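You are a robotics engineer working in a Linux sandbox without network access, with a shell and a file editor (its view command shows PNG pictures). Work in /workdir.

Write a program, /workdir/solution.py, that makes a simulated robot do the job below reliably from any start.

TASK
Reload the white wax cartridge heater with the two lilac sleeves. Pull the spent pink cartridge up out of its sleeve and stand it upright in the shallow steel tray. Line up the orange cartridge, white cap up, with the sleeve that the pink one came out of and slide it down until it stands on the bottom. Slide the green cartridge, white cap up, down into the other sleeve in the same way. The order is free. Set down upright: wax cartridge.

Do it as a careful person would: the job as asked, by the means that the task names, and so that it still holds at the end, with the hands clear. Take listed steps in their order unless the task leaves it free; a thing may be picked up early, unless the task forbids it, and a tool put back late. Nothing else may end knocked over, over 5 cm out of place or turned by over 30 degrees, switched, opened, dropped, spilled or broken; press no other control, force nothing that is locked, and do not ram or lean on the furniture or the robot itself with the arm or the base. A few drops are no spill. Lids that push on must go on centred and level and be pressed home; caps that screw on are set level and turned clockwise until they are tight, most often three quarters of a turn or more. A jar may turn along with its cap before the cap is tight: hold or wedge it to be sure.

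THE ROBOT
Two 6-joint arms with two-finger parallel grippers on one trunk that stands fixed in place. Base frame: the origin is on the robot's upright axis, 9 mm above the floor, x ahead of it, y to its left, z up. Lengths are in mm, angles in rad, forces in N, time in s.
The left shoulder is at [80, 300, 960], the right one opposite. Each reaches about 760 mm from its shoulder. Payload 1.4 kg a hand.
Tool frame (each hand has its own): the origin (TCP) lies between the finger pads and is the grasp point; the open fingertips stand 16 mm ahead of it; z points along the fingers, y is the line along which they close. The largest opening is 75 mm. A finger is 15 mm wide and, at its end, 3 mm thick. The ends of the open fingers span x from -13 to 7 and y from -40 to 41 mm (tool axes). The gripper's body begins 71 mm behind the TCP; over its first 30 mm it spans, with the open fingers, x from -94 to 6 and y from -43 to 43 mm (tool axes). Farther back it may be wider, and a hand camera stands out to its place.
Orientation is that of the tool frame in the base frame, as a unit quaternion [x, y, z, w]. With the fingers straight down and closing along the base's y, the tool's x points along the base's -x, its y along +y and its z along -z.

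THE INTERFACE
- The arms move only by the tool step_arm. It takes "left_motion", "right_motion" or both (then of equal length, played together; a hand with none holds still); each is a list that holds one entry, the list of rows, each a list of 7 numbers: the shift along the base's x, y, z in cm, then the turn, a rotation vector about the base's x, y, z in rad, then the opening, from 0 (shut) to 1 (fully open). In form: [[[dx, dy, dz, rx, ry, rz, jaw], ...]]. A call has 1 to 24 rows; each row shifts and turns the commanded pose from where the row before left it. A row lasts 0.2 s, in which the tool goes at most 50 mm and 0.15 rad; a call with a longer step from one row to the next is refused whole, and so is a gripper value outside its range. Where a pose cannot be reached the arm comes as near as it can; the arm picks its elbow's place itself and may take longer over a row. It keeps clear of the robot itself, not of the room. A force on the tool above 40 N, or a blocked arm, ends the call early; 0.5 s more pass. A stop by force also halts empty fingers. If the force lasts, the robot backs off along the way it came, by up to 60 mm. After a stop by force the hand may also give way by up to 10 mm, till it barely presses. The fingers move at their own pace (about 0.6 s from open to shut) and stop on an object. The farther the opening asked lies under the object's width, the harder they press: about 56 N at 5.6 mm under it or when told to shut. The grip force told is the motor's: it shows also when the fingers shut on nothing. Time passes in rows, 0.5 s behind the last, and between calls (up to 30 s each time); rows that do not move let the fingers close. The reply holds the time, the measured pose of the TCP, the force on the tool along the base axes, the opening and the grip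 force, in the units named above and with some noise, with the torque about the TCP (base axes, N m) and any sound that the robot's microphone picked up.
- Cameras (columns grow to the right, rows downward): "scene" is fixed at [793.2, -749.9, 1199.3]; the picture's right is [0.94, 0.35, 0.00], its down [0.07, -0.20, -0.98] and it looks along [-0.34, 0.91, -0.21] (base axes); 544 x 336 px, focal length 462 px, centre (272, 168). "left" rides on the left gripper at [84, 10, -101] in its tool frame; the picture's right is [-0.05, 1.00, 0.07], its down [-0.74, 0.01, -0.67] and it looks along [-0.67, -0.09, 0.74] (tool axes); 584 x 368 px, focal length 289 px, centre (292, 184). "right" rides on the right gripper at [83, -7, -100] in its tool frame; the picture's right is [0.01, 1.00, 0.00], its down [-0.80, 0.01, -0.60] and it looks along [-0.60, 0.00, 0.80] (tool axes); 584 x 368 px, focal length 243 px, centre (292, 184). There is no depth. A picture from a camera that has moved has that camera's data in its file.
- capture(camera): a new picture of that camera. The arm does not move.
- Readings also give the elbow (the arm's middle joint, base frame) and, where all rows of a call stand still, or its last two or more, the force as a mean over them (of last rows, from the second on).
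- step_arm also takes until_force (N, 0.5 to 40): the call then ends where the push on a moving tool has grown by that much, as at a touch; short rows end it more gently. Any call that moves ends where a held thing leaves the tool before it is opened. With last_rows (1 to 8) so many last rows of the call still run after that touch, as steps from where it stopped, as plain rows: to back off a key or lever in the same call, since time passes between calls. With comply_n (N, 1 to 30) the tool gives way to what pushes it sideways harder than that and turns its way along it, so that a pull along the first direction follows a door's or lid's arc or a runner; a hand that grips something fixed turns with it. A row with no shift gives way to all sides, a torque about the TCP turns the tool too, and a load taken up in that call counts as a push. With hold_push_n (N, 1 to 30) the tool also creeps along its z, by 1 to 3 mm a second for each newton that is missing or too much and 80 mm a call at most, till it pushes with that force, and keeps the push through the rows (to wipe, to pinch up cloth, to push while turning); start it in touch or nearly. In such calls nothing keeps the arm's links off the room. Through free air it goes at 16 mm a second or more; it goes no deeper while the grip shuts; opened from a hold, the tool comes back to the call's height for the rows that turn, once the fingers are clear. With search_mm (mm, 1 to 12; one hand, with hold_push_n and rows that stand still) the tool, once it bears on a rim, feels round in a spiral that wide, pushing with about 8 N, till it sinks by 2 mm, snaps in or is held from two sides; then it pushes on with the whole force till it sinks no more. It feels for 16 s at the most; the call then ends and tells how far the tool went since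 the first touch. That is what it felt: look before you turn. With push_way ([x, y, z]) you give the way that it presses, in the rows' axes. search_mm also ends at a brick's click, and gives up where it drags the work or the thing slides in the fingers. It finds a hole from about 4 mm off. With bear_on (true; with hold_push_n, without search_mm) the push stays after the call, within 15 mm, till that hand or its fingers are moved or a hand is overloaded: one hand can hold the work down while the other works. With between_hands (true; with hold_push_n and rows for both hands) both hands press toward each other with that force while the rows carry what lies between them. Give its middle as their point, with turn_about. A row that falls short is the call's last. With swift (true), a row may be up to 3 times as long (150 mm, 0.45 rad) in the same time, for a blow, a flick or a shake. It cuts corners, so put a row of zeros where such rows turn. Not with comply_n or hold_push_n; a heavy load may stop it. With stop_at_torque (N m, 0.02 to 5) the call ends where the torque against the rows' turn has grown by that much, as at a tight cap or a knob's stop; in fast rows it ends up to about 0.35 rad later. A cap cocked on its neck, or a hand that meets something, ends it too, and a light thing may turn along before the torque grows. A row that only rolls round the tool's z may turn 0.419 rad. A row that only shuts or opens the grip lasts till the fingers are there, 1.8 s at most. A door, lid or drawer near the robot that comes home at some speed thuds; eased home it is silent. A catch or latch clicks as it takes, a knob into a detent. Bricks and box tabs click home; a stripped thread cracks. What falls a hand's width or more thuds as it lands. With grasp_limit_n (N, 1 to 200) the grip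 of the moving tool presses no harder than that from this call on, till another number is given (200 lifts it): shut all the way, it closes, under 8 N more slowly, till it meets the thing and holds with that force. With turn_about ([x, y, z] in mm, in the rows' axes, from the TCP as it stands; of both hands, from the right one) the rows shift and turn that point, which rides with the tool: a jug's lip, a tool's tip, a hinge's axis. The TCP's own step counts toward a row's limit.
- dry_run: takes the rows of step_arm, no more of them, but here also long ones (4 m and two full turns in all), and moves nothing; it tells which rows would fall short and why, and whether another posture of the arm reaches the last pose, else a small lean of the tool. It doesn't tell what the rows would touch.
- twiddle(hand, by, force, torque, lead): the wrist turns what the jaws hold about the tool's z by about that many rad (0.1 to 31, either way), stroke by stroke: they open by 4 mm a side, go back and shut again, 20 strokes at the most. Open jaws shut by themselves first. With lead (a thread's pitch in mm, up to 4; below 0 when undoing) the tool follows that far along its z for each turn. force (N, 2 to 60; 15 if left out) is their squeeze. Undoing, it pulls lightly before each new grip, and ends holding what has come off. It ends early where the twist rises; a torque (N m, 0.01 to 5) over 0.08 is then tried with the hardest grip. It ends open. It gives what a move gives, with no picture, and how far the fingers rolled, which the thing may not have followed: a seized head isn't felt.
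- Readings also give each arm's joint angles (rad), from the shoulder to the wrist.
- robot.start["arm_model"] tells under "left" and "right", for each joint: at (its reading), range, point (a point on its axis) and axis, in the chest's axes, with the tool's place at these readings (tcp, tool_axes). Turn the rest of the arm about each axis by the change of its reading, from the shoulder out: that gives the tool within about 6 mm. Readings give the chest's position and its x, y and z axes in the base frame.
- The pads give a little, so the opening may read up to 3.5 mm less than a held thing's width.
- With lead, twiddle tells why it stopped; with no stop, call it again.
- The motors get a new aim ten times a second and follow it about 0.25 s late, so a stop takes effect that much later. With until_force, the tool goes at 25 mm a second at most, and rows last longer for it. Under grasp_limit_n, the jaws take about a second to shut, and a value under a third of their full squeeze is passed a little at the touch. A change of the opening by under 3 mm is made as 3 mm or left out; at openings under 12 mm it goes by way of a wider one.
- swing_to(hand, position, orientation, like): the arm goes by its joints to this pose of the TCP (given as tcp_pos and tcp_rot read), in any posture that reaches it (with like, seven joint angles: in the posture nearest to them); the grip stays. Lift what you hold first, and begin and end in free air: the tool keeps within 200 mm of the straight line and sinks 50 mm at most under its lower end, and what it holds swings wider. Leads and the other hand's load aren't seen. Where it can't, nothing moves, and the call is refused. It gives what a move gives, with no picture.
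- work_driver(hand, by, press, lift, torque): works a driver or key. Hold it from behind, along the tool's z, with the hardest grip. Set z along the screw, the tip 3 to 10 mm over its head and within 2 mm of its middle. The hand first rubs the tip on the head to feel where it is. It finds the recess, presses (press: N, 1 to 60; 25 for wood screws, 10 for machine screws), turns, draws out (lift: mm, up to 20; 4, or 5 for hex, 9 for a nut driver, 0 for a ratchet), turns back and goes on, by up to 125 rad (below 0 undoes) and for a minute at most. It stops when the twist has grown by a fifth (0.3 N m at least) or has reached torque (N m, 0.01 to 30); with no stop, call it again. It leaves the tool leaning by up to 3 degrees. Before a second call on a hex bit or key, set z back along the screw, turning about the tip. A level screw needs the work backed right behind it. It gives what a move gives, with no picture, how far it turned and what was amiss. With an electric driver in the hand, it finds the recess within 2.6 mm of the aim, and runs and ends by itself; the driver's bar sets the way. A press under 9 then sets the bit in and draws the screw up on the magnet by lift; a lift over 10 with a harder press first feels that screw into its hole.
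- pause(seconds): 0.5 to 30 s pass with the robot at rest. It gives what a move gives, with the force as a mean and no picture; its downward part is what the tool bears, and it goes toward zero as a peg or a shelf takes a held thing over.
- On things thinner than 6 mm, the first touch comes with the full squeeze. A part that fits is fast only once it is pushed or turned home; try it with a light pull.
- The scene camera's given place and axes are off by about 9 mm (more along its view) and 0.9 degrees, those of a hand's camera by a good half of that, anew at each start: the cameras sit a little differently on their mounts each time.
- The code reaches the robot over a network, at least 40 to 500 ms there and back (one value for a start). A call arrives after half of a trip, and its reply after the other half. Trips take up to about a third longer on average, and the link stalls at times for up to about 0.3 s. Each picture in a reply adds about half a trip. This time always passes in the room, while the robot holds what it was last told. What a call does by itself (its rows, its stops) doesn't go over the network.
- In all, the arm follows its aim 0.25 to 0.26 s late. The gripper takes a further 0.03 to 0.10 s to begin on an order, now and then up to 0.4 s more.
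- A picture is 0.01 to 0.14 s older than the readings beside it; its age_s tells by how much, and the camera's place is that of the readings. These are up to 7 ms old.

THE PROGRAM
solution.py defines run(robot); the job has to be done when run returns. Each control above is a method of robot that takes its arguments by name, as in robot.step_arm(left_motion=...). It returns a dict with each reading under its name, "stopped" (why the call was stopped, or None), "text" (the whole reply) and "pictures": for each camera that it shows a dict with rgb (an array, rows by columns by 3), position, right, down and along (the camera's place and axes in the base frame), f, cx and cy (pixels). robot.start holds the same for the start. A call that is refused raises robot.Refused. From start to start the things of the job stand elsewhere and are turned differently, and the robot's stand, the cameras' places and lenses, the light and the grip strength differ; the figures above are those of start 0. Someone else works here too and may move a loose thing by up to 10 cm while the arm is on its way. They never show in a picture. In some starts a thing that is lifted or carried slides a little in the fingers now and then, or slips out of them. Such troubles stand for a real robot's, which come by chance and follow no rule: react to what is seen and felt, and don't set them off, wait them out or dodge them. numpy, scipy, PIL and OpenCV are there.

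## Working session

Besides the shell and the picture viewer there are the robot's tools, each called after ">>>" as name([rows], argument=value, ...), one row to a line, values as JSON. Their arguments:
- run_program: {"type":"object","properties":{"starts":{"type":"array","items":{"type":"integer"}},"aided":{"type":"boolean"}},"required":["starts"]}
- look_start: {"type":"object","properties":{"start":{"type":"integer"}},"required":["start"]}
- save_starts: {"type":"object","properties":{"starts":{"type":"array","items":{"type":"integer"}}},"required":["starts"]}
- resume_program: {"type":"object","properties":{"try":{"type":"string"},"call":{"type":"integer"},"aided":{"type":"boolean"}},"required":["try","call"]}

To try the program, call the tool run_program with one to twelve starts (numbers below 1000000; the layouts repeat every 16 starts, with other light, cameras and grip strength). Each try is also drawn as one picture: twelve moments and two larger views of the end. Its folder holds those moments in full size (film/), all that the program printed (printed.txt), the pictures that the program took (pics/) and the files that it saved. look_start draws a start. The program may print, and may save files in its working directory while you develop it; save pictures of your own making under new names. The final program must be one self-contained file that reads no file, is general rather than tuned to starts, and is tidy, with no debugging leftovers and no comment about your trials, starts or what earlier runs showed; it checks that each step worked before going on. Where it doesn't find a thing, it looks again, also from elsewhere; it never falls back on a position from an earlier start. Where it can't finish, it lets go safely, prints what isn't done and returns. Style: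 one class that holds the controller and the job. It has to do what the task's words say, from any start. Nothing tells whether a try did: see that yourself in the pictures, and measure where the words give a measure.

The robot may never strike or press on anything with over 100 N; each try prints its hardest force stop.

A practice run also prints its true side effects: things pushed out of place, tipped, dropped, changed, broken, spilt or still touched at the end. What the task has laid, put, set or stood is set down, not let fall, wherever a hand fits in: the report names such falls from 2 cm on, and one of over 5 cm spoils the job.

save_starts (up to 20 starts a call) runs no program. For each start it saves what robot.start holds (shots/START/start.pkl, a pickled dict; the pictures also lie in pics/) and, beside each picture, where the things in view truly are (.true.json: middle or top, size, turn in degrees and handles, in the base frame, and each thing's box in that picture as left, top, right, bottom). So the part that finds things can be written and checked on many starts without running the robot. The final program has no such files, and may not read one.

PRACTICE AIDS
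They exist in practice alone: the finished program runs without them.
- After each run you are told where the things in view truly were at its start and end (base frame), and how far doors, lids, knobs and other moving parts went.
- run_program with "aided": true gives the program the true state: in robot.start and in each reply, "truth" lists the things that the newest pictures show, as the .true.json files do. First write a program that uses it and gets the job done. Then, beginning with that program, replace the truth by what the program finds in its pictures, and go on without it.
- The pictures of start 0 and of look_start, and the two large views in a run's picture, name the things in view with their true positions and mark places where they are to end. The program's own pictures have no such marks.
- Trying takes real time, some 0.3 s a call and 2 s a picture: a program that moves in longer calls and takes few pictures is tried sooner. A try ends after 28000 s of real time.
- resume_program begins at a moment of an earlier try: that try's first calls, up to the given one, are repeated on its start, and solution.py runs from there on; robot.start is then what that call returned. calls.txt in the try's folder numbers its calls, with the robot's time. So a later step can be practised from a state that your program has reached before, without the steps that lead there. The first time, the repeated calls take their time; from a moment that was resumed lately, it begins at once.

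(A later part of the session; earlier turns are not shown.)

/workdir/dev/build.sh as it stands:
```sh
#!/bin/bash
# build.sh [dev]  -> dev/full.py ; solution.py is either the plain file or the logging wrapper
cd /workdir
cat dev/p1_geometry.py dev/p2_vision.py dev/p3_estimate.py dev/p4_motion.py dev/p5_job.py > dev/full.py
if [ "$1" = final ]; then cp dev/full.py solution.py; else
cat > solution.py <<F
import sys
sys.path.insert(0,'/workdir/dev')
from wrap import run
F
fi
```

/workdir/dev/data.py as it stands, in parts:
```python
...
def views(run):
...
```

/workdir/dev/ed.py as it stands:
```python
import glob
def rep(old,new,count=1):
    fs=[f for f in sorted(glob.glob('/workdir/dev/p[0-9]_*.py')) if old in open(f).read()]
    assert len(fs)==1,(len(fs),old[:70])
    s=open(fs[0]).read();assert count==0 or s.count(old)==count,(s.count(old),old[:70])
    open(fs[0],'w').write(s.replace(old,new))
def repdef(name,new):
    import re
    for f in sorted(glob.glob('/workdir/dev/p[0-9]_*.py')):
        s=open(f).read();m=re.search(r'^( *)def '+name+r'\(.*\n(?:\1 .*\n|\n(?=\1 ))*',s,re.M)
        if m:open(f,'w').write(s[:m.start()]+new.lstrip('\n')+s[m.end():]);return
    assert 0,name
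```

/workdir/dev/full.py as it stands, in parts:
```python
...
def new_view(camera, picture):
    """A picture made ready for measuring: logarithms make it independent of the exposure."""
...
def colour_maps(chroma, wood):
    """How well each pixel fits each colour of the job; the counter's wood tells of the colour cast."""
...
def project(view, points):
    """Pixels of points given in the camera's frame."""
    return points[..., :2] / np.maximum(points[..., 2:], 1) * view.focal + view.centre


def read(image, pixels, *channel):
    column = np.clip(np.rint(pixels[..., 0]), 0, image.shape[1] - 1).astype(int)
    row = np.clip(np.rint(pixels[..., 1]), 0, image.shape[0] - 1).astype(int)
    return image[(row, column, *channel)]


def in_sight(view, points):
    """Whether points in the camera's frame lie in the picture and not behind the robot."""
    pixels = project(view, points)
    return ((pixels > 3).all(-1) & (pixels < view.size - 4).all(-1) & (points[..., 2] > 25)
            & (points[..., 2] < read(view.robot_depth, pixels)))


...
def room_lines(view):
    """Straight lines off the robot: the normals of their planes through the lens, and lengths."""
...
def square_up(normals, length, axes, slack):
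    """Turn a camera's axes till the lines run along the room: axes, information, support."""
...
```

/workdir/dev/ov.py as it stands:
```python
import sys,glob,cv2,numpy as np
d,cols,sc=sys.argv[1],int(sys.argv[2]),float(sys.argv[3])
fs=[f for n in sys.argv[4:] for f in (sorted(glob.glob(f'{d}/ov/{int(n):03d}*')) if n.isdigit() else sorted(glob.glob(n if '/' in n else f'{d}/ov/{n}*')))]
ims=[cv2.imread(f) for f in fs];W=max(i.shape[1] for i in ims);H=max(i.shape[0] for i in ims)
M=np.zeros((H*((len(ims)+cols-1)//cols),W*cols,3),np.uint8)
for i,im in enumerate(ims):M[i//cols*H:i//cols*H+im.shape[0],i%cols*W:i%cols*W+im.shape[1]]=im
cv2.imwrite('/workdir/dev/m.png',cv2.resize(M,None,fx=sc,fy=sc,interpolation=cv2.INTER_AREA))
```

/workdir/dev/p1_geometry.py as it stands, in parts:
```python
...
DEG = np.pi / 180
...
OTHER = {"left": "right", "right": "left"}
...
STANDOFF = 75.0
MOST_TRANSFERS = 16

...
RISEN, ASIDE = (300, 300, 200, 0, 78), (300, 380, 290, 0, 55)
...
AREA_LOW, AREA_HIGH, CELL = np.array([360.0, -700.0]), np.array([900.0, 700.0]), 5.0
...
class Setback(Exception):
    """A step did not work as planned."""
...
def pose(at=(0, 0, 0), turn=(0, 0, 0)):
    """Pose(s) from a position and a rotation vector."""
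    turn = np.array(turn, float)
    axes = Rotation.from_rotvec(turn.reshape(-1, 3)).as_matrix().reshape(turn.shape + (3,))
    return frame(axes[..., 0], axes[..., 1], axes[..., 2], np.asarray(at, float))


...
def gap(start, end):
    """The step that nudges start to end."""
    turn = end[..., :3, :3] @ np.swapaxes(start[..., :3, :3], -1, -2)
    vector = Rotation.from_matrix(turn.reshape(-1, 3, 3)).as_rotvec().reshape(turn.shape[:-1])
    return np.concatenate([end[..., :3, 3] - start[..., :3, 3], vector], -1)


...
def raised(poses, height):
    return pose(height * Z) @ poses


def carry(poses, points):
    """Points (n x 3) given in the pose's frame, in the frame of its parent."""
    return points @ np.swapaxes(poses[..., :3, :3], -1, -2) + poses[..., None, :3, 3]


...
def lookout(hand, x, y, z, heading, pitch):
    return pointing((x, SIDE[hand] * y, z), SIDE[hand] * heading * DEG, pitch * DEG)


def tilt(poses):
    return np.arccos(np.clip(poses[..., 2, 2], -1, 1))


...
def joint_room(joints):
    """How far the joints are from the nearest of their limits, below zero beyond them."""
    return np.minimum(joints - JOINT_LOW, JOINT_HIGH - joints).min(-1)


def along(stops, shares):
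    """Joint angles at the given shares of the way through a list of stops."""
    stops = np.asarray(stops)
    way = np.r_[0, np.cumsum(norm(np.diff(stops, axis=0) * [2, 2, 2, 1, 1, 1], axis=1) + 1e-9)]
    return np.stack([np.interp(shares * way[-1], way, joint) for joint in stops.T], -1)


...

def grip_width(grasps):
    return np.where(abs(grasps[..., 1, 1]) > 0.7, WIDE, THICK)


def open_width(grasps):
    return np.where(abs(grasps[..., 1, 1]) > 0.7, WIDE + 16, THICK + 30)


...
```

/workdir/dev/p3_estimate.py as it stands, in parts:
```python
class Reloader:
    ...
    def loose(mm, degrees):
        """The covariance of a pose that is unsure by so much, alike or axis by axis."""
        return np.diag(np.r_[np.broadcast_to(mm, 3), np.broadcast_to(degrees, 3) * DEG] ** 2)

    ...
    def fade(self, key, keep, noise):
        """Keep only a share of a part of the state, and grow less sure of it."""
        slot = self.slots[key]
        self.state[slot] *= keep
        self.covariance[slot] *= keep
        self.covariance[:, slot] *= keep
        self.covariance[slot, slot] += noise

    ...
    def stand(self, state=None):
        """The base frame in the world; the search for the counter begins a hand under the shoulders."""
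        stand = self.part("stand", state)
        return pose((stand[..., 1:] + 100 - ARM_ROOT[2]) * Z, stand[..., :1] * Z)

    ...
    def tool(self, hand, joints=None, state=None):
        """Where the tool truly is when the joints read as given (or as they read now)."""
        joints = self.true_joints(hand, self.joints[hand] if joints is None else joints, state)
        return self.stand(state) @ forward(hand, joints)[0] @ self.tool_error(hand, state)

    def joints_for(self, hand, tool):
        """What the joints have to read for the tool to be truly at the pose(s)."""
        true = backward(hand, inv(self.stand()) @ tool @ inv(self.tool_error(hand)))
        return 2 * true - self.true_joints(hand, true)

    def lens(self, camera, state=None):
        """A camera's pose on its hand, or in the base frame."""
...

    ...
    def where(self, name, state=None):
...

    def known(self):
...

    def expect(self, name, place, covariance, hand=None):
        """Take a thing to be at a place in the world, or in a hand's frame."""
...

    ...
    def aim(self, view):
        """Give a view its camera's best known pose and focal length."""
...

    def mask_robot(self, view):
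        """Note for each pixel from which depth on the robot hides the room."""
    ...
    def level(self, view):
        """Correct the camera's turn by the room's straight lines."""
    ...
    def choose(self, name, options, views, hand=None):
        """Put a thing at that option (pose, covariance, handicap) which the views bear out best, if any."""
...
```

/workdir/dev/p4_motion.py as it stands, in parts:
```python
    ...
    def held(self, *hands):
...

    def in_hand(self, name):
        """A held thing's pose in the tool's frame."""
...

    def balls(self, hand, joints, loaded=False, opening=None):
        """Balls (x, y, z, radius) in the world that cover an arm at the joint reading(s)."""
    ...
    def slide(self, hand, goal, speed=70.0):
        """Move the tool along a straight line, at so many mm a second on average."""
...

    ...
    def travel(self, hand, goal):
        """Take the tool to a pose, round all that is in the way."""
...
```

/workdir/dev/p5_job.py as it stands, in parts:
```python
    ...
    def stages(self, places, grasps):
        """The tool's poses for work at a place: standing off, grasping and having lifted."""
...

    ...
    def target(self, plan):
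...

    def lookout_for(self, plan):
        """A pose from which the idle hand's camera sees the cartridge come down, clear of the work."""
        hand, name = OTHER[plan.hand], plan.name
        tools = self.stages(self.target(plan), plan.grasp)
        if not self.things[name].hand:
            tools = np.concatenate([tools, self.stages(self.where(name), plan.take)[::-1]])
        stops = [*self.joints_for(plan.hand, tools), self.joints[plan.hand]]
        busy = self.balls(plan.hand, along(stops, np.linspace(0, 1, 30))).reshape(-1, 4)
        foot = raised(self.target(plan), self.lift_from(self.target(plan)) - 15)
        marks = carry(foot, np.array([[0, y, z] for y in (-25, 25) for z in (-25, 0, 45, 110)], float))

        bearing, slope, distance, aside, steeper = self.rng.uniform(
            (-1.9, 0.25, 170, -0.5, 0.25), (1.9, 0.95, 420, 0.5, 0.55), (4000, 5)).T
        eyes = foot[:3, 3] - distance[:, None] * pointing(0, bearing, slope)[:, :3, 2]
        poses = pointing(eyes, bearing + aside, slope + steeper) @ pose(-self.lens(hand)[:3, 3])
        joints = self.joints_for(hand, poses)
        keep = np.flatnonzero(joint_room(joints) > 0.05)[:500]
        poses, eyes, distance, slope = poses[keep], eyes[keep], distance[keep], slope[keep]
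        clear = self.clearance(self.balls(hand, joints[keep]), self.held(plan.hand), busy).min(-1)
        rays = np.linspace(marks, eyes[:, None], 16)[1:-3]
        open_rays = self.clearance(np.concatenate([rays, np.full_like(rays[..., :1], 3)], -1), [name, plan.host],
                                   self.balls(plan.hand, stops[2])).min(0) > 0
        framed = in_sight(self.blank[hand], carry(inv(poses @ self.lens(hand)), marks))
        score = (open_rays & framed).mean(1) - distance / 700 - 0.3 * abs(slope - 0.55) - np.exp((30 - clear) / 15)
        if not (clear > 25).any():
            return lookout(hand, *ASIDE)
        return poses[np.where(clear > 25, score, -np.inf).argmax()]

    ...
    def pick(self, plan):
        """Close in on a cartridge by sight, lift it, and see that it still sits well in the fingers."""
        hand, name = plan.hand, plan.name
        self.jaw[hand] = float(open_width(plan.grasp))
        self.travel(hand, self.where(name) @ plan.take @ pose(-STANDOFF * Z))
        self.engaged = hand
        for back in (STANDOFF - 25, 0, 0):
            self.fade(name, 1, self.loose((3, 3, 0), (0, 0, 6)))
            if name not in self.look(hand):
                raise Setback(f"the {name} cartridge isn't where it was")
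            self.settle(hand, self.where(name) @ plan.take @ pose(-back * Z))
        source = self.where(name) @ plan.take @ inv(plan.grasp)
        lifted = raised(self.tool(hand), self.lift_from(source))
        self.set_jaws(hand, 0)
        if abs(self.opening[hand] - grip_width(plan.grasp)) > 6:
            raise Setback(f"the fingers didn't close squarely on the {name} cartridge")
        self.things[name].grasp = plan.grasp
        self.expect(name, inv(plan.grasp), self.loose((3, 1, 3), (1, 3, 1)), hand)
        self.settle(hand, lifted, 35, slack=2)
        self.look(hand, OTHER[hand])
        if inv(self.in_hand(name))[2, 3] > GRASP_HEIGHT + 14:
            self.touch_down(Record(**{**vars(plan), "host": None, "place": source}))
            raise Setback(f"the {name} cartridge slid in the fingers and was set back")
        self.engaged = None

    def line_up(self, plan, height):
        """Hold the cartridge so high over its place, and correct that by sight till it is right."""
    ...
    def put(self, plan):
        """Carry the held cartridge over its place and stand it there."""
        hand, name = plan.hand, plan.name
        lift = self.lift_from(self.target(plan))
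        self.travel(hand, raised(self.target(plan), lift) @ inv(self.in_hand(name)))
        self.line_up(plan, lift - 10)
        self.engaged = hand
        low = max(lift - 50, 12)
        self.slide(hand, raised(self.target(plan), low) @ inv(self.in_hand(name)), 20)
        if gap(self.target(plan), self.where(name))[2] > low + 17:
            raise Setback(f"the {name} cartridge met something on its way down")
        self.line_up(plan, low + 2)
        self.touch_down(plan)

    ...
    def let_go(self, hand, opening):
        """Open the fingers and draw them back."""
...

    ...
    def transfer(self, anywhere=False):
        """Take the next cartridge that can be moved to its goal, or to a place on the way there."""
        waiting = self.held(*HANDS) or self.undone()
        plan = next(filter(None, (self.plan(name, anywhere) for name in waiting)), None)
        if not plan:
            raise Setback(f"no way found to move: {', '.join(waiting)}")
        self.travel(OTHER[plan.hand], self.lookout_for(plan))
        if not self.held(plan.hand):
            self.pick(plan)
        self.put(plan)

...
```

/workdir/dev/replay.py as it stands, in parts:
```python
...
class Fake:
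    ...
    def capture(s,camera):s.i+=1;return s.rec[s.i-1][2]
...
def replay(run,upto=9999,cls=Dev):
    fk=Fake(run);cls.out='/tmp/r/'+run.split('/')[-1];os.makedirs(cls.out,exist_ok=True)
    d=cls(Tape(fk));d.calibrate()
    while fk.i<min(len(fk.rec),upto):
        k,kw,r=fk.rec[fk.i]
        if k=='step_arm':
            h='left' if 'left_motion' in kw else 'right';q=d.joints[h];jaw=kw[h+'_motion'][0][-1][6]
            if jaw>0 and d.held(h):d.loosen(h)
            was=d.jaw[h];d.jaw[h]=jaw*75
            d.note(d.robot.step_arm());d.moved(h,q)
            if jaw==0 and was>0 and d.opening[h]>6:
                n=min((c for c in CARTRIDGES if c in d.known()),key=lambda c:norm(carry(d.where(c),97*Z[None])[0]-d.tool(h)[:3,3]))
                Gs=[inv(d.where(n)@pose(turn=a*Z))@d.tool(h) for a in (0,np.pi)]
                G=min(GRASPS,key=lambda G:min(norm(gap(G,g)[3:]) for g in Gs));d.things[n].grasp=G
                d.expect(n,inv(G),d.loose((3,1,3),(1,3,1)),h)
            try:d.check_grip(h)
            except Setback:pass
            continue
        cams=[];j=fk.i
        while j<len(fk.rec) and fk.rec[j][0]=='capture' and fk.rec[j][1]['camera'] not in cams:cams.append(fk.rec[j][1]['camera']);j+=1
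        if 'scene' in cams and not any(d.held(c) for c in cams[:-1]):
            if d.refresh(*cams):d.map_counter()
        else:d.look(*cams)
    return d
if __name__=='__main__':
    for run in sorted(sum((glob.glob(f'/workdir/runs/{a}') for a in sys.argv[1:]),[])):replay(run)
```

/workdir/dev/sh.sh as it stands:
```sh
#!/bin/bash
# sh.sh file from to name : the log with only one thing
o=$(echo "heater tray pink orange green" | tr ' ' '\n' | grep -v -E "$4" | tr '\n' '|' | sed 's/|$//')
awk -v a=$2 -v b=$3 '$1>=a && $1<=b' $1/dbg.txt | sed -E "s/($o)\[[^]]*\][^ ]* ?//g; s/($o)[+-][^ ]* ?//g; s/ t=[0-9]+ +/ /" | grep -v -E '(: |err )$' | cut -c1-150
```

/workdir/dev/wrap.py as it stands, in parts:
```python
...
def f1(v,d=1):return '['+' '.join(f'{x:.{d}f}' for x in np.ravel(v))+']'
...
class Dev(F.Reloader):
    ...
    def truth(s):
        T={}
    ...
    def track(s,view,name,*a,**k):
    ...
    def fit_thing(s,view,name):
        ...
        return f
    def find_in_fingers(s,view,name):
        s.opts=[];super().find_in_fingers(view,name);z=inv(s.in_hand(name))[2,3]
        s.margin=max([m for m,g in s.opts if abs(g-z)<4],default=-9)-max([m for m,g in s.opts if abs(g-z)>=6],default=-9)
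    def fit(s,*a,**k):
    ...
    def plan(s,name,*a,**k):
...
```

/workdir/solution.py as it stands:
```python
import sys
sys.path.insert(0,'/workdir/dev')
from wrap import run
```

```bash
cd /workdir/dev && cat > lev.py <<'EOF'
# orientation left over after each look, by the room's lines with a wide search
import sys;from replay import *
class D(Dev):
    def draw(s,view):return ''
    def look(s,*cams):
        r=super().look(*cams)
        for c in cams:
            v=s.views[c];s.aim(v);n,l=room_lines(v);ax,inf,sup=square_up(n,l,v.pose[:3,:3],3*DEG)
            m=Rotation.from_matrix(ax@v.pose[:3,:3].T).as_rotvec();sd=np.sqrt(np.diag(inv(inf)))
            if c!='scene':ALL.append(m/DEG)
            if (abs(m)>1.0*DEG+2*sd).any():print(s.out[7:],v.no,c,'held' if s.held(c) else '',f1(m/DEG),f1(sd/DEG),int(sup))
        return r
ALL=[]
for run in sorted(sum((glob.glob(f'/workdir/runs/{a}') for a in sys.argv[1:]),[])):replay(run,cls=D)
print(np.percentile(abs(np.array(ALL)),[50,90,98],0).round(2))
EOF
(python lev.py 009_start10 009_start12 > /tmp/a.txt & python lev.py 009_start3 008_start2 > /tmp/b.txt; wait); cat /tmp/a.txt /tmp/b.txt | head -70
```

```text
009_start10 86 scene  [1.7 -0.3 0.7] [0.2 0.1 0.1] 1693
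009_start10 149 scene  [2.0 -0.3 0.7] [0.2 0.1 0.1] 1873
009_start10 158 scene  [2.6 -0.2 0.7] [0.2 0.1 0.1] 1824
[[0.05 0.06 0.08]
 [0.13 0.19 0.22]
 [0.22 0.56 0.38]]
008_start2 36 scene  [-0.3 0.1 -3.0] [0.1 0.1 0.2] 2971
008_start2 61 scene  [-0.8 0.4 -1.9] [0.1 0.1 0.2] 2971
008_start2 86 scene  [-0.3 0.2 -2.1] [0.1 0.1 0.2] 3006
008_start2 185 left held [0.6 -1.4 -0.7] [0.1 0.1 0.1] 2998
008_start2 191 left held [0.4 -1.5 -0.6] [0.1 0.1 0.1] 3178
008_start2 197 left held [0.0 -1.7 -0.3] [0.1 0.1 0.2] 2911
008_start2 199 scene  [0.1 0.1 -1.7] [0.1 0.1 0.2] 2919
008_start2 205 scene  [-0.2 0.2 -1.5] [0.1 0.1 0.2] 2578
009_start3 48 right held [0.1 -0.2 -2.0] [0.1 0.1 0.2] 2686
[[0.06 0.07 0.08]
 [0.15 0.24 0.25]
 [0.27 0.88 0.6 ]]
```

```bash
cd /workdir/dev && ./sh.sh ../runs/009_start10 119 138 'orange|heater'; python - <<'EOF'
import cv2,numpy as np
a=cv2.imread('/workdir/runs/009_start10/ov/135l.jpg')[136:736,380:860]
b=cv2.resize(cv2.imread('/workdir/runs/009_start10/ov/136r.jpg')[300:600,240:480],None,fx=2,fy=2)
cv2.imwrite('m.png',np.hstack([a,b]))
import pickle
L=pickle.load(open('/workdir/runs/009_start10/log.pkl','rb'))
print([t for t in L[136][2]['truth'] if 'honey' in t['name']])
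EOF
```

```text
119 play l 3 at [664.9 334.7 99.2] off [-1.4 -0.1 0.1] [-0.0 0.1 -0.2] F [5 2 0] o 49.6 34.0  
120 play l 7 at [663.2 334.1 127.9] off [-2.8 -0.4 -12.9] [-0.4 2.1 0.1] F [-1 -1 -4] o 49.6 33.7  
121 play l 3 at [667.3 335.1 143.6] off [1.1 0.4 2.5] [0.1 -0.5 0.2] F [-6 -2 -4] o 49.6 33.5  
123 look 122l: orange+m0.81c1.00n70s2
123 look 123r: heater+m0.75c1.00n57s3 orange+m0.68c1.00n12s2
123 err orange[10 -10 1]y-1t3/1 heater[2 -10 1]y-1t0/0 grip[-1.1 0.0 100.0] mg2.0
123 PUT
123 route left clear [41 17 17] via [677 289 287 556 80 349 575 -15 254]
124 play l 18 at [645.7 177.1 313.2] off [4.3 0.3 -0.6] [1.6 0.1 -0.1] F [7 0 3] o 49.6 33.9  
125 play l 18 at [570.6 -14.3 260.3] off [-4.5 1.3 7.0] [1.1 -0.6 -0.2] F [-8 8 -8] o 49.6 33.6  
125 LINE_UP 86.0
128 look 126l: orange+m0.73c1.00n70s0
128 look 127r: heater+m0.74c1.00n57s2 orange+m0.80c0.63n19s3
128 look 128s: heater+m0.76c1.00n55s1 orange+m0.56c1.00n15s4
128 err orange[3 -9 1]y-2t2/3 heater[2 -10 1]y-1t0/0 grip[-0.4 0.0 99.9] mg1.6
129 play l 4 at [575.8 -17.0 237.8] off [0.4 -1.1 -6.4] [0.6 0.2 -0.0] F [1 -1 0] o 49.6 33.4  
130 play l 2 at [576.1 -14.6 245.8] off [0.3 0.8 1.9] [0.0 -0.1 0.2] F [-1 1 -4] o 49.6 33.7  
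133 look 131l: orange+m0.75c1.00n72s2
133 look 132r: heater+m0.76c1.00n57s2 orange+m0.71c0.60n18s7
133 look 133s: heater+m0.76c1.00n55s1 orange-m0.46c0.82n13s2
133 err orange[4 -8 1]y-2t1/2 heater[2 -11 1]y-1t0/0 grip[-1.4 -0.1 99.9] mg1.3
134 play l 2 at [573.7 -15.8 246.1] off [-1.2 -0.3 2.1] [-0.1 -0.2 0.2] F [-1 2 -3] o 49.6 33.5  
137 look 135l: orange+m0.75c1.00n72s1
137 look 136r: heater+m0.74c1.00n57s2 orange+m0.73c0.60n18s6
137 look 137s: heater+m0.77c1.00n55s1 orange+m0.54c1.00n13s2
137 err orange[3 -8 1]y-2t0/3 heater[2 -11 1]y-1t0/0 grip[-0.9 -0.0 99.9] mg1.4
138 play l 12 at [578.1 -16.1 230.0] off [2.0 -1.1 25.8] [-2.7 -3.0 -0.2] F [2 -3 4] o 49.6 33.6  
138 SETBACK in put the orange cartridge met something on its way down
[{'name': 'honey wax cartridge', 'centre': [570.0, 43.0, 1074.0], 'size': [50.0, 23.0, 134.0], 'yaw': 97.0, 'tilt': 3, 'foot_top_z': [1006.0, 1141.0]}]
```

View /workdir/dev/m.png

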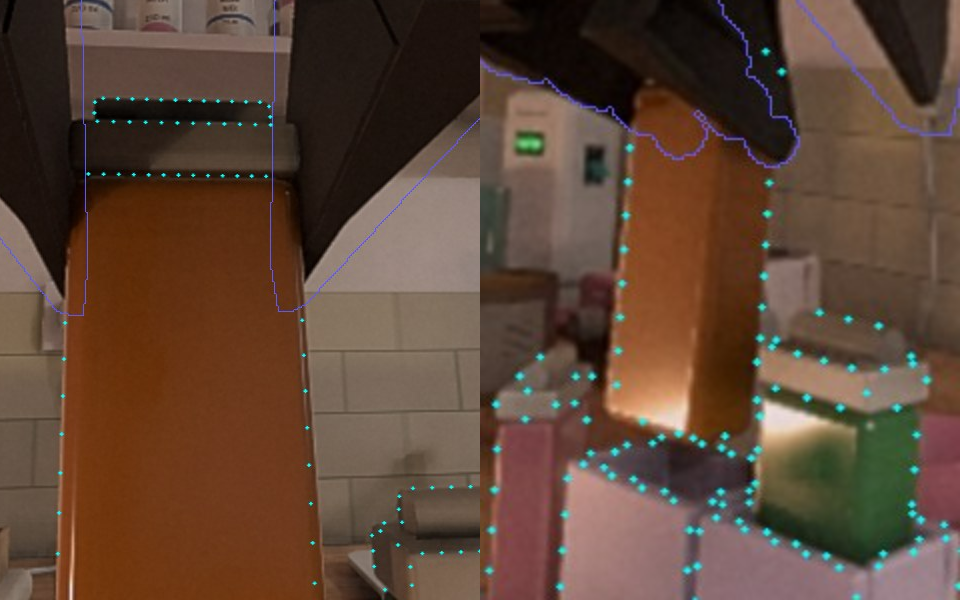

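```bash
cd /workdir/dev && cat > hst.py <<'EOF'
# error statistics of held cartridges (3-camera looks near the heater), and wrong slides anywhere
import sys;from replay import *
from multiprocessing import Pool
class D(Dev):
    def draw(s,view):return ''
    def look(s,*cams):
        r=super().look(*cams);T=s.truth()
        def err(n):
            P=inv(s.stand())@s.where(n);return carry(P,np.array([MID.get(n,[0,0,66.8])],float))[0]-T[n]['centre'],np.degrees(tilt(P))-T[n]['tilt']
        if 'heater' in T and 'heater' in s.known():s.he=err('heater')[0]
        for n in s.held(*HANDS):
            if n in T:
                e,t=err(n);d=gap(s.where('heater'),s.where(n))
                s.R.append((*(e-s.he),t,len(cams),norm(d[:2])<60 and d[2]>135,s.margin,len(s.robot.log)-1,n in r))
        return r
def one(run):
    D.R=[];cv2.setNumThreads(1);replay(run,cls=D);return np.array(D.R,float).reshape(-1,9)
if __name__=='__main__':
    runs=sorted(sum((glob.glob(f'/workdir/runs/{a}') for a in sys.argv[1:]),[]));RR=Pool(2).map(one,runs,1)
    for run,R in zip(runs,RR):
        bad=R[(abs(R[:,2])>4)|(abs(R[:,3])>2.5)|(R[:,6]<0.3)|(R[:,8]==0)]
        if len(bad):print(run[14:],*[f'{int(b[7])}:z{b[2]:.0f}t{b[3]:.0f}mg{b[6]:.1f}'+('' if b[8] else 'UNSEEN') for b in bad[:6]])
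    R=np.concatenate(RR);H=R[(R[:,4]==3)&(R[:,5]>0)]
    print('hover n',len(H),'mean',H[:,:4].mean(0).round(2),'rms',np.sqrt((H[:,:4]**2).mean(0)).round(2),'max',abs(H[:,:4]).max(0).round(1),'| all tilt rms',np.sqrt((R[:,3]**2).mean()).round(2),'z',np.sqrt((R[:,2]**2).mean()).round(2))
EOF
export OMP_NUM_THREADS=1 OPENBLAS_NUM_THREADS=1; time python hst.py '009*' 008_start2 007_start5
```

```text
008_start2 205:z-8t-1mg2.0 214:z-1t-3mg2.0 233:z-1t-3mg1.8
009_start10 137:z-0t-3mg1.4 164:z1t-3mg1.4 166:z0t-3mg0.6
009_start11 186:z1t3mg2.9
009_start12 84:z0t-0mg0.2 156:z-1t-3mg1.7 161:z-1t-4mg2.0 166:z-1t-4mg1.8 168:z-2t6mg2.2
009_start13 200:z0t4mg1.6 206:z-1t3mg1.3
009_start14 128:z3t3mg2.0 187:z0t-3mg1.4
009_start15 157:z-1t4mg2.0 161:z-0t-4mg1.7 163:z-0t-4mg1.1 167:z0t5mg1.2
009_start3 248:z-1t-0mg0.1
hover n 63 mean [ 0.38 -0.26 -0.12 -0.3 ] rms [0.85 1.37 0.65 0.82] max [2.3 3.9 1.6 2.6] | all tilt rms 1.11 z 0.9
real	2m17.173s
user	4m27.107s
sys	0m1.158s
```

```bash
cd /workdir/dev && cat > /tmp/e4.py <<'EOF'
import sys; sys.path.insert(0,'/workdir/dev')
from ed import *
rep('''def grip_width(grasps):''','''def slip(grasp, seen):
    """The step in the tool's frame from a grasp to the one seen, as far as flat pads allow it."""
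    return gap(np.eye(4), inv(grasp) @ seen) * [1, 0, 1, 0, 1, 0]


def grip_width(grasps):''')
repdef('find_in_fingers','''
    def find_in_fingers(self, name, views):
        """Measure how a cartridge sits between the pads: as before, or slid and turned."""
        thing = self.things[name]
        place, lever = inv(thing.grasp), np.eye(6)
        lever[:3, 3:] = np.cross(place[:3, 3], np.eye(3))
        firm, slack = (lever @ self.loose((mm, 0.6, mm), (0.6, degrees, 0.6)) @ lever.T
                       for mm, degrees in ((1.5, 0.9), (3, 4)))
        options = [(place, firm, 0), *((place @ pose(slid * Z), slack, 0.4) for slid in range(-42, 15, 7))]
        self.choose(name, options, views, thing.hand)
        step = slip(thing.grasp, inv(self.in_hand(name)))
        if norm(step[:3]) > 3 or norm(step[3:]) > 3 * DEG:
            thing.grasp = thing.grasp @ pose(step[:3], step[3:])
''')
repdef('look','''
    def take_view(self, camera):
        view = self.views[camera] = new_view(camera, self.robot.capture(camera=camera)["pictures"][camera])
        self.mask_robot(view)
        self.level(view)
        if camera not in self.wood:
            self.aim(view)
            middle = self.cells[(abs(self.cells[..., :2] - (AREA_LOW + AREA_HIGH) / 2) < (130, 450)).all(-1)]
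            points = carry(inv(view.pose), middle)
            self.wood[camera] = np.percentile(read(view.chroma, project(view, points[in_sight(view, points)])), 80, 0)
        view.tints = colour_maps(view.chroma, self.wood[camera])
        return view

    def look(self, *cameras):
        """Take pictures and measure all known things in them; returns the names of those seen."""
        resting = [name for name in self.known() if not self.things[name].hand]
        for name in resting:
            self.fade(name, 1, self.loose((0.3, 0.3, 0.02), (0.01, 0.01, 0.2)))
        views = [self.take_view(camera) for camera in cameras]
        for view in views:
            fits = {name: self.fit_thing(view, name) for name in resting}
            for _, name in sorted((-fit.match, name) for name, fit in fits.items() if fit):
                self.track(view, name)
        for name in self.held(*cameras):
            self.find_in_fingers(name, views)
        return set().union(*(view.seen for view in views))
''')
rep('''        self.things[name].grasp = plan.grasp
        self.expect(name, inv(plan.grasp), self.loose((3, 1, 3), (1, 3, 1)), hand)
''','''        step = slip(plan.grasp, inv(source) @ self.tool(hand))
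        self.things[name].grasp = plan.grasp @ pose(step[:3], step[3:])
        self.expect(name, inv(self.things[name].grasp), self.loose(2, 1), hand)
''')
EOF
python /tmp/e4.py && python - <<'EOF'
s=open('/workdir/dev/wrap.py').read()
s=s.replace("def find_in_fingers(s,view,name)","def find_in_fingers(s,name,views)").replace("find_in_fingers(view,name)","find_in_fingers(name,views)")
open('/workdir/dev/wrap.py','w').write(s)
s=open('/workdir/dev/replay.py').read()
s=s.replace(";d.things[n].grasp=G",";g=min(Gs,key=lambda g:norm(gap(G,g)[3:]));st=slip(G,g);G=G@pose(st[:3],st[3:]);d.things[n].grasp=G")
open('/workdir/dev/replay.py','w').write(s)
EOF
./build.sh; export OMP_NUM_THREADS=1 OPENBLAS_NUM_THREADS=1; time python hst.py '009*' 008_start2 007_start5
```

```text
007_start5 183:z0t-0mg1.7UNSEEN
008_start2 205:z-10t-1mg1.9 211:z2t-2mg1.9UNSEEN 214:z-2t-3mg1.6 233:z-1t-3mg1.9 252:z0t-3mg1.8 256:z2t7mg1.4
009_start10 172:z-1t4mg1.9
009_start12 174:z0t3mg1.9 176:z-2t6mg2.0
009_start14 187:z0t-3mg1.3 189:z-0t-3mg1.3 191:z2t3mg1.7 193:z2t3mg1.6 195:z2t5mg2.0 197:z2t8mg0.8
009_start15 165:z-2t5mg1.2
009_start3 28:z2t-0mg0.2 248:z-0t0mg0.0
hover n 63 mean [ 0.33 -0.35 -0.09 -0.25] rms [0.76 1.21 0.67 0.68] max [1.9 3.9 2.  2.2] | all tilt rms 1.17 z 1.05
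real	2m17.901s
user	4m28.511s
sys	0m0.994s
```

```bash
cd /workdir/dev && export OMP_NUM_THREADS=1; (python replay.py 009_start14 & python replay.py 009_start3; wait); ./sh.sh /tmp/r/009_start14 185 198 'orange|heater'; ./sh.sh ../runs/009_start14 170 200 zz | grep play; ./sh.sh /tmp/r/009_start3 247 248 orange;  python ov.py /tmp/r 2 0.6 '/tmp/r/009_start14/ov/197*' '/tmp/r/009_start3/ov/247*'
```

```text
185 look 185l: heater+m0.79c1.00n56s2 orange+m0.77c1.00n53s1
185 err orange[-2 -2 1]y-0t2/3 heater[-5 -4 2]y-1t0/0 grip[-2.1 -0.1 94.8] mg1.7
187 look 187l: heater+m0.79c1.00n56s8 orange+m0.72c1.00n53s2
187 err orange[0 -3 2]y-1t1/4 heater[-4 -4 2]y-2t0/1 grip[-2.5 -0.1 94.5] mg1.3
189 look 189l: heater+m0.80c1.00n56s2 orange+m0.71c1.00n53s1
189 err orange[-1 -3 1]y-1t1/4 heater[-4 -4 2]y-2t0/1 grip[-1.9 -0.0 94.9] mg1.3
191 look 191l: heater+m0.81c1.00n57s2 orange+m0.78c1.00n49s8
191 err orange[1 -3 4]y-0t6/3 heater[-4 -4 2]y-1t0/1 grip[-6.8 -0.4 92.3] mg1.7
193 look 193l: heater+m0.81c1.00n58s1 orange+m0.77c1.00n48s2
193 err orange[1 -3 4]y0t6/3 heater[-5 -4 2]y-1t0/0 grip[-7.0 -0.4 92.6] mg1.6
195 look 195l: heater+m0.80c1.00n58s1 orange+m0.78c1.00n50s2
195 err orange[-1 -3 4]y-0t7/2 heater[-6 -4 2]y-1t0/0 grip[-7.2 -0.3 93.0] mg2.0
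197 look 197l: heater+m0.81c1.00n61s1 orange+m0.75c1.00n52s2
197 err orange[-4 -3 3]y-1t10/2 heater[-6 -4 2]y-1t0/0 grip[-7.1 -0.1 93.6] mg0.8
170 play l 12 at [592.4 -48.7 199.3] off [-0.8 -0.7 0.2] [0.0 0.2 -0.1] F [5 -6 1] o 49.6 34.7  
174 play l 2 at [590.7 -48.0 209.3] off [-1.9 1.8 7.8] [-0.7 -0.7 -0.0] F [-3 3 -1] o 49.6 34.1  
175 play l 3 at [591.8 -49.1 206.5] off [-0.8 0.6 5.1] [-0.3 -0.3 -0.1] F [-4 5 -2] o 49.6 34.1  
176 play l 2 at [593.4 -50.2 201.1] off [0.7 -0.5 -0.4] [0.1 0.2 0.3] F [2 -2 -0] o 49.6 34.2  
180 play l 8 at [592.8 -51.0 164.3] off [0.8 -0.7 -13.1] [1.0 1.0 0.1] F [10 -9 1] o 49.6 34.1  
182 play l 3 at [594.2 -47.3 161.8] off [3.3 2.7 3.8] [-0.7 -1.3 0.2] F [10 -9 -1] o 49.6 34.2  
184 play l 3 at [591.9 -47.2 165.9] off [1.5 3.0 8.4] [-0.6 -0.9 0.5] F [-2 4 -3] o 49.6 34.9  
186 play l 4 at [591.6 -47.6 166.9] off [1.9 2.7 6.9] [-0.5 -1.0 0.8] F [-4 7 -3] o 49.6 34.2  
188 play l 4 at [593.4 -47.7 165.1] off [4.2 2.1 5.3] [-0.7 -0.9 1.0] F [-3 5 -2] o 49.6 34.2  
190 play l 4 at [592.5 -48.5 165.3] off [3.1 1.4 6.0] [-0.5 -0.8 0.2] F [-3 5 -3] o 49.6 34.5  
192 play l 4 at [591.4 -49.5 163.4] off [2.6 0.5 4.2] [-0.5 -0.7 0.4] F [-6 10 -5] o 49.6 34.7  
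194 play l 3 at [588.8 -51.5 162.2] off [0.8 -1.0 3.8] [-0.2 -0.7 0.1] F [4 0 -1] o 49.6 33.6  
196 play l 3 at [588.4 -51.4 158.9] off [1.6 0.1 1.0] [-0.2 -0.1 0.1] F [-6 10 -4] o 49.9 34.5  
198 play l 3 at [587.8 -51.7 155.7] off [1.0 -0.7 0.0] [-0.2 -0.5 0.0] F [-6 8 -3] o 49.9 34.6  
200 play l 3 at [577.7 -55.8 145.9] off [-10.7 -5.0 -10.3] [1.1 2.7 -1.8] F [5 -4 3] o 65.7 0.1  
248 look 247r: orange+m0.75c0.50n68s1
248 look 248l: orange+m0.89c1.00n12s1
248 err orange[-6 2 7]y-0t1/1 grip[2.1 0.0 98.2] mg0.0
```

View /workdir/dev/m.png

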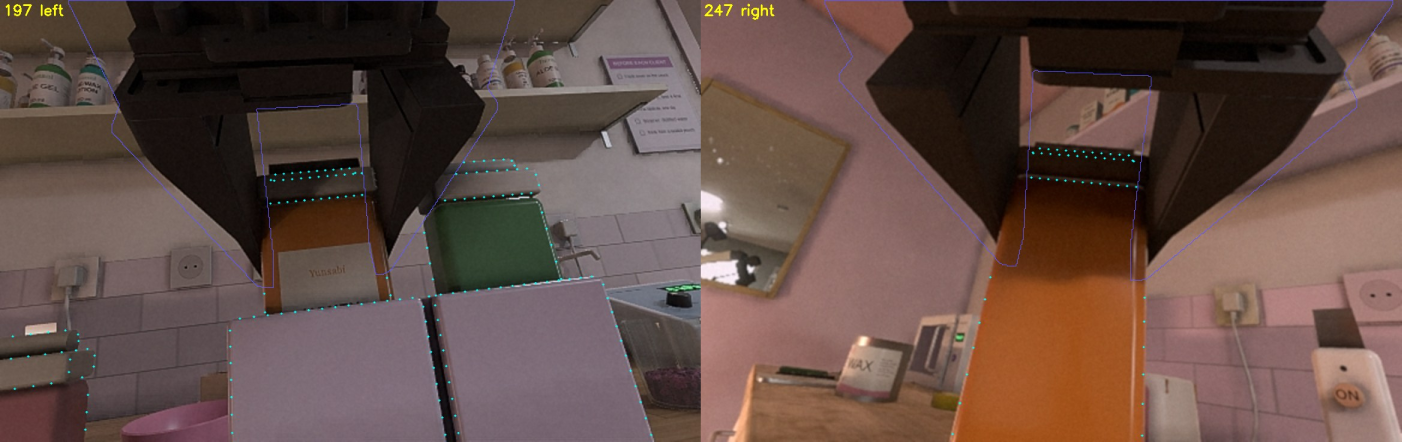

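```bash
cd /workdir/dev && cat > /tmp/e5.py <<'EOF'
import sys; sys.path.insert(0,'/workdir/dev')
from ed import *
repdef('touch_down','''
    def height(self, plan):
        return gap(self.target(plan), self.where(plan.name))[2]

    def touch_down(self, plan):
        """Lower the cartridge by small steps till it is seen to be down and sinks no more, and let go."""
        hand, name = plan.hand, plan.name
        line = self.target(plan) @ inv(self.in_hand(name))
        stalled, height = 0, self.height(plan)
        while stalled < np.interp(height, (-1, 2, 8), (3, 8, 32)) and height > -5:
            aim = max(height - np.clip(height / 2, 4, 16), -8)
            # Making up for sideways misses would only build up force while the cartridge is held back.
            start = self.tool(hand) if stalled > 2 else raised(line, gap(line, self.tool(hand))[2])
            self.slide(hand, raised(start, aim - height), 18)
            if name not in self.look(hand):
                raise Setback(f"the {name} cartridge isn't properly between the fingers")
            height = self.height(plan)
            stalled = max(stalled + height - aim, 0) if height < 12 or height - aim > 6 else 0
        if stalled > 10:
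            self.slide(hand, raised(self.tool(hand), 0.8 * stalled - 6), 18)
        if height > (10 if plan.host == "heater" else 6):
            raise Setback(f"the {name} cartridge doesn't go all the way down")
        self.let_go(hand, open_width(plan.grasp))
''')
rep('if gap(self.target(plan), self.where(name))[2] > low + 17:','if self.height(plan) > low + 17:')
rep('''for mm, degrees in ((1.5, 0.9), (3, 4)))''','''for mm, degrees in ((1.5, 0.9), (3, 4 if len(views) > 1 else 0.9)))''')
rep('''        score = (open_rays & framed).mean(1) - distance / 700 - 0.3 * abs(slope - 0.55) - np.exp((30 - clear) / 15)
''','''        score = (open_rays & framed).mean(1) - drawback[keep] - np.exp((30 - clear) / 15)
''')
rep('''        poses, eyes, distance, slope = poses[keep], eyes[keep], distance[keep], slope[keep]
''','''        poses, eyes = poses[keep], eyes[keep]
''')
rep('''        eyes = foot[:3, 3] -''','''        drawback = distance / 700 + 0.3 * abs(slope - 0.55) + 0.8 * abs(abs(bearing) - 0.7)
        eyes = foot[:3, 3] -''')
EOF
python /tmp/e5.py; ./build.sh; cat > lk.py <<'EOF'
import sys;from replay import *
for run in ['009_start10','009_start12','009_start14','009_start15','009_start3','009_start9','009_start11']:
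    d=replay('/workdir/runs/'+run,13);d.spent_side=1
    p=d.plan('pink');d.expect('pink',d.target(p),d.loose(1,1))
    for n in ['green','orange']:
        while True:
            p=d.plan(n);h=OTHER[p.hand];T=d.lookout_for(p);e=(T@d.lens(h))[:3,3];v=d.target(p)[:3,3]+[0,0,80 if p.host else 27]-e
            if p.host:print(run,n,p.hand,'eye',f1(e,0),'bearing %.0f dist %.0f'%(np.degrees(np.arctan2(v[1],v[0])),norm(v)),'room %.2f'%joint_room(d.joints_for(h,T)))
            d.expect(n,d.target(p),d.loose(1,1))
            if p.host:break
EOF
python lk.py
```

```text
009_start10 green right eye [304 203 243] bearing -47 dist 413 room 0.66
009_start10 orange left eye [301 -262 269] bearing 42 dist 393 room 0.72
009_start12 green right eye [362 166 251] bearing -45 dist 390 room 0.55
009_start12 orange left eye [351 -287 269] bearing 44 dist 398 room 0.72
009_start14 green right eye [357 128 251] bearing -47 dist 363 room 0.68
009_start14 orange right eye [162 385 329] bearing -45 dist 642 room 0.09
009_start15 green right eye [238 78 253] bearing -35 dist 413 room 0.68
009_start15 orange left eye [292 -294 268] bearing 39 dist 372 room 0.74
009_start3 green right eye [338 123 241] bearing -40 dist 393 room 1.02
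009_start3 orange right eye [177 384 328] bearing -44 dist 653 room 0.13
009_start9 green right eye [347 121 268] bearing -45 dist 383 room 0.70
009_start9 orange right eye [175 388 330] bearing -46 dist 649 room 0.12
009_start11 green right eye [286 120 272] bearing -43 dist 419 room 0.60
009_start11 orange right eye [165 386 328] bearing -48 dist 650 room 0.07
```

```bash
cd /workdir/dev && cat > /tmp/e6.py <<'EOF'
import sys; sys.path.insert(0,'/workdir/dev')
from ed import *
rep('''        tools = self.stages(self.target(plan), plan.grasp)
        if not self.things[name].hand:
            tools = np.concatenate([tools, self.stages(self.where(name), plan.take)[::-1]])
        stops = [*self.joints_for(plan.hand, tools), self.joints[plan.hand]]
        busy = self.balls(plan.hand, along(stops, np.linspace(0, 1, 30))).reshape(-1, 4)
''','''        stops = self.joints_for(plan.hand, self.stages(self.target(plan), plan.grasp))
        busy = self.balls(plan.hand, along(stops, np.linspace(0, 1, 9)), loaded=True).reshape(-1, 4)
''')
rep('''(-1.9, 0.25, 170, -0.5, 0.25), (1.9, 0.95, 420, 0.5, 0.55), (4000, 5)).T''','''(-1.6, 0.2, 170, -0.5, 0.25), (1.6, 0.9, 420, 0.5, 0.55), (4000, 5)).T''')
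rep('[:500]','[:1200]')
rep('''        self.travel(OTHER[plan.hand], self.lookout_for(plan))
        if not self.held(plan.hand):
            self.pick(plan)
''','''        idle = OTHER[plan.hand]
        self.travel(idle, lookout(idle, *ASIDE))
        if not self.held(plan.hand):
            self.pick(plan)
''')
rep('''        self.line_up(plan, lift - 10)
''','''        self.travel(OTHER[hand], self.lookout_for(plan))
        self.line_up(plan, lift - 10)
''')
rep('MOST_TRANSFERS = 16','MOST_TRANSFERS = 20')
EOF
python /tmp/e6.py; ./build.sh; cat > mv.py <<'EOF'
# things that truly moved while no hand was near
import sys,glob,pickle,numpy as np
for d in sorted(sum((glob.glob(f'/workdir/runs/{a}') for a in sys.argv[1:]),[])):
    L=pickle.load(open(d+'/log.pkl','rb'));last={};held=-1;out=[]
    for i,(k,kw,r) in enumerate(L):
        if k=='step_arm' and max(r['left_gripper_force'],r['right_gripper_force'])>10:held=i
        for t in r.get('truth') or []:
            if isinstance(t,dict) and 'centre' in t and k!='step_arm':
                n=t['name'];c=np.array(t['centre'])
                if n in last and np.linalg.norm(c-last[n][1])>8 and (held<last[n][0] or not n.endswith('wax cartridge')):out.append((n,last[n][0],i,(c-last[n][1]).tolist()))
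                last[n]=i,c
    if out:print(d[14:],out)
EOF
python mv.py '00[789]*'
```

```text
(no output)
```

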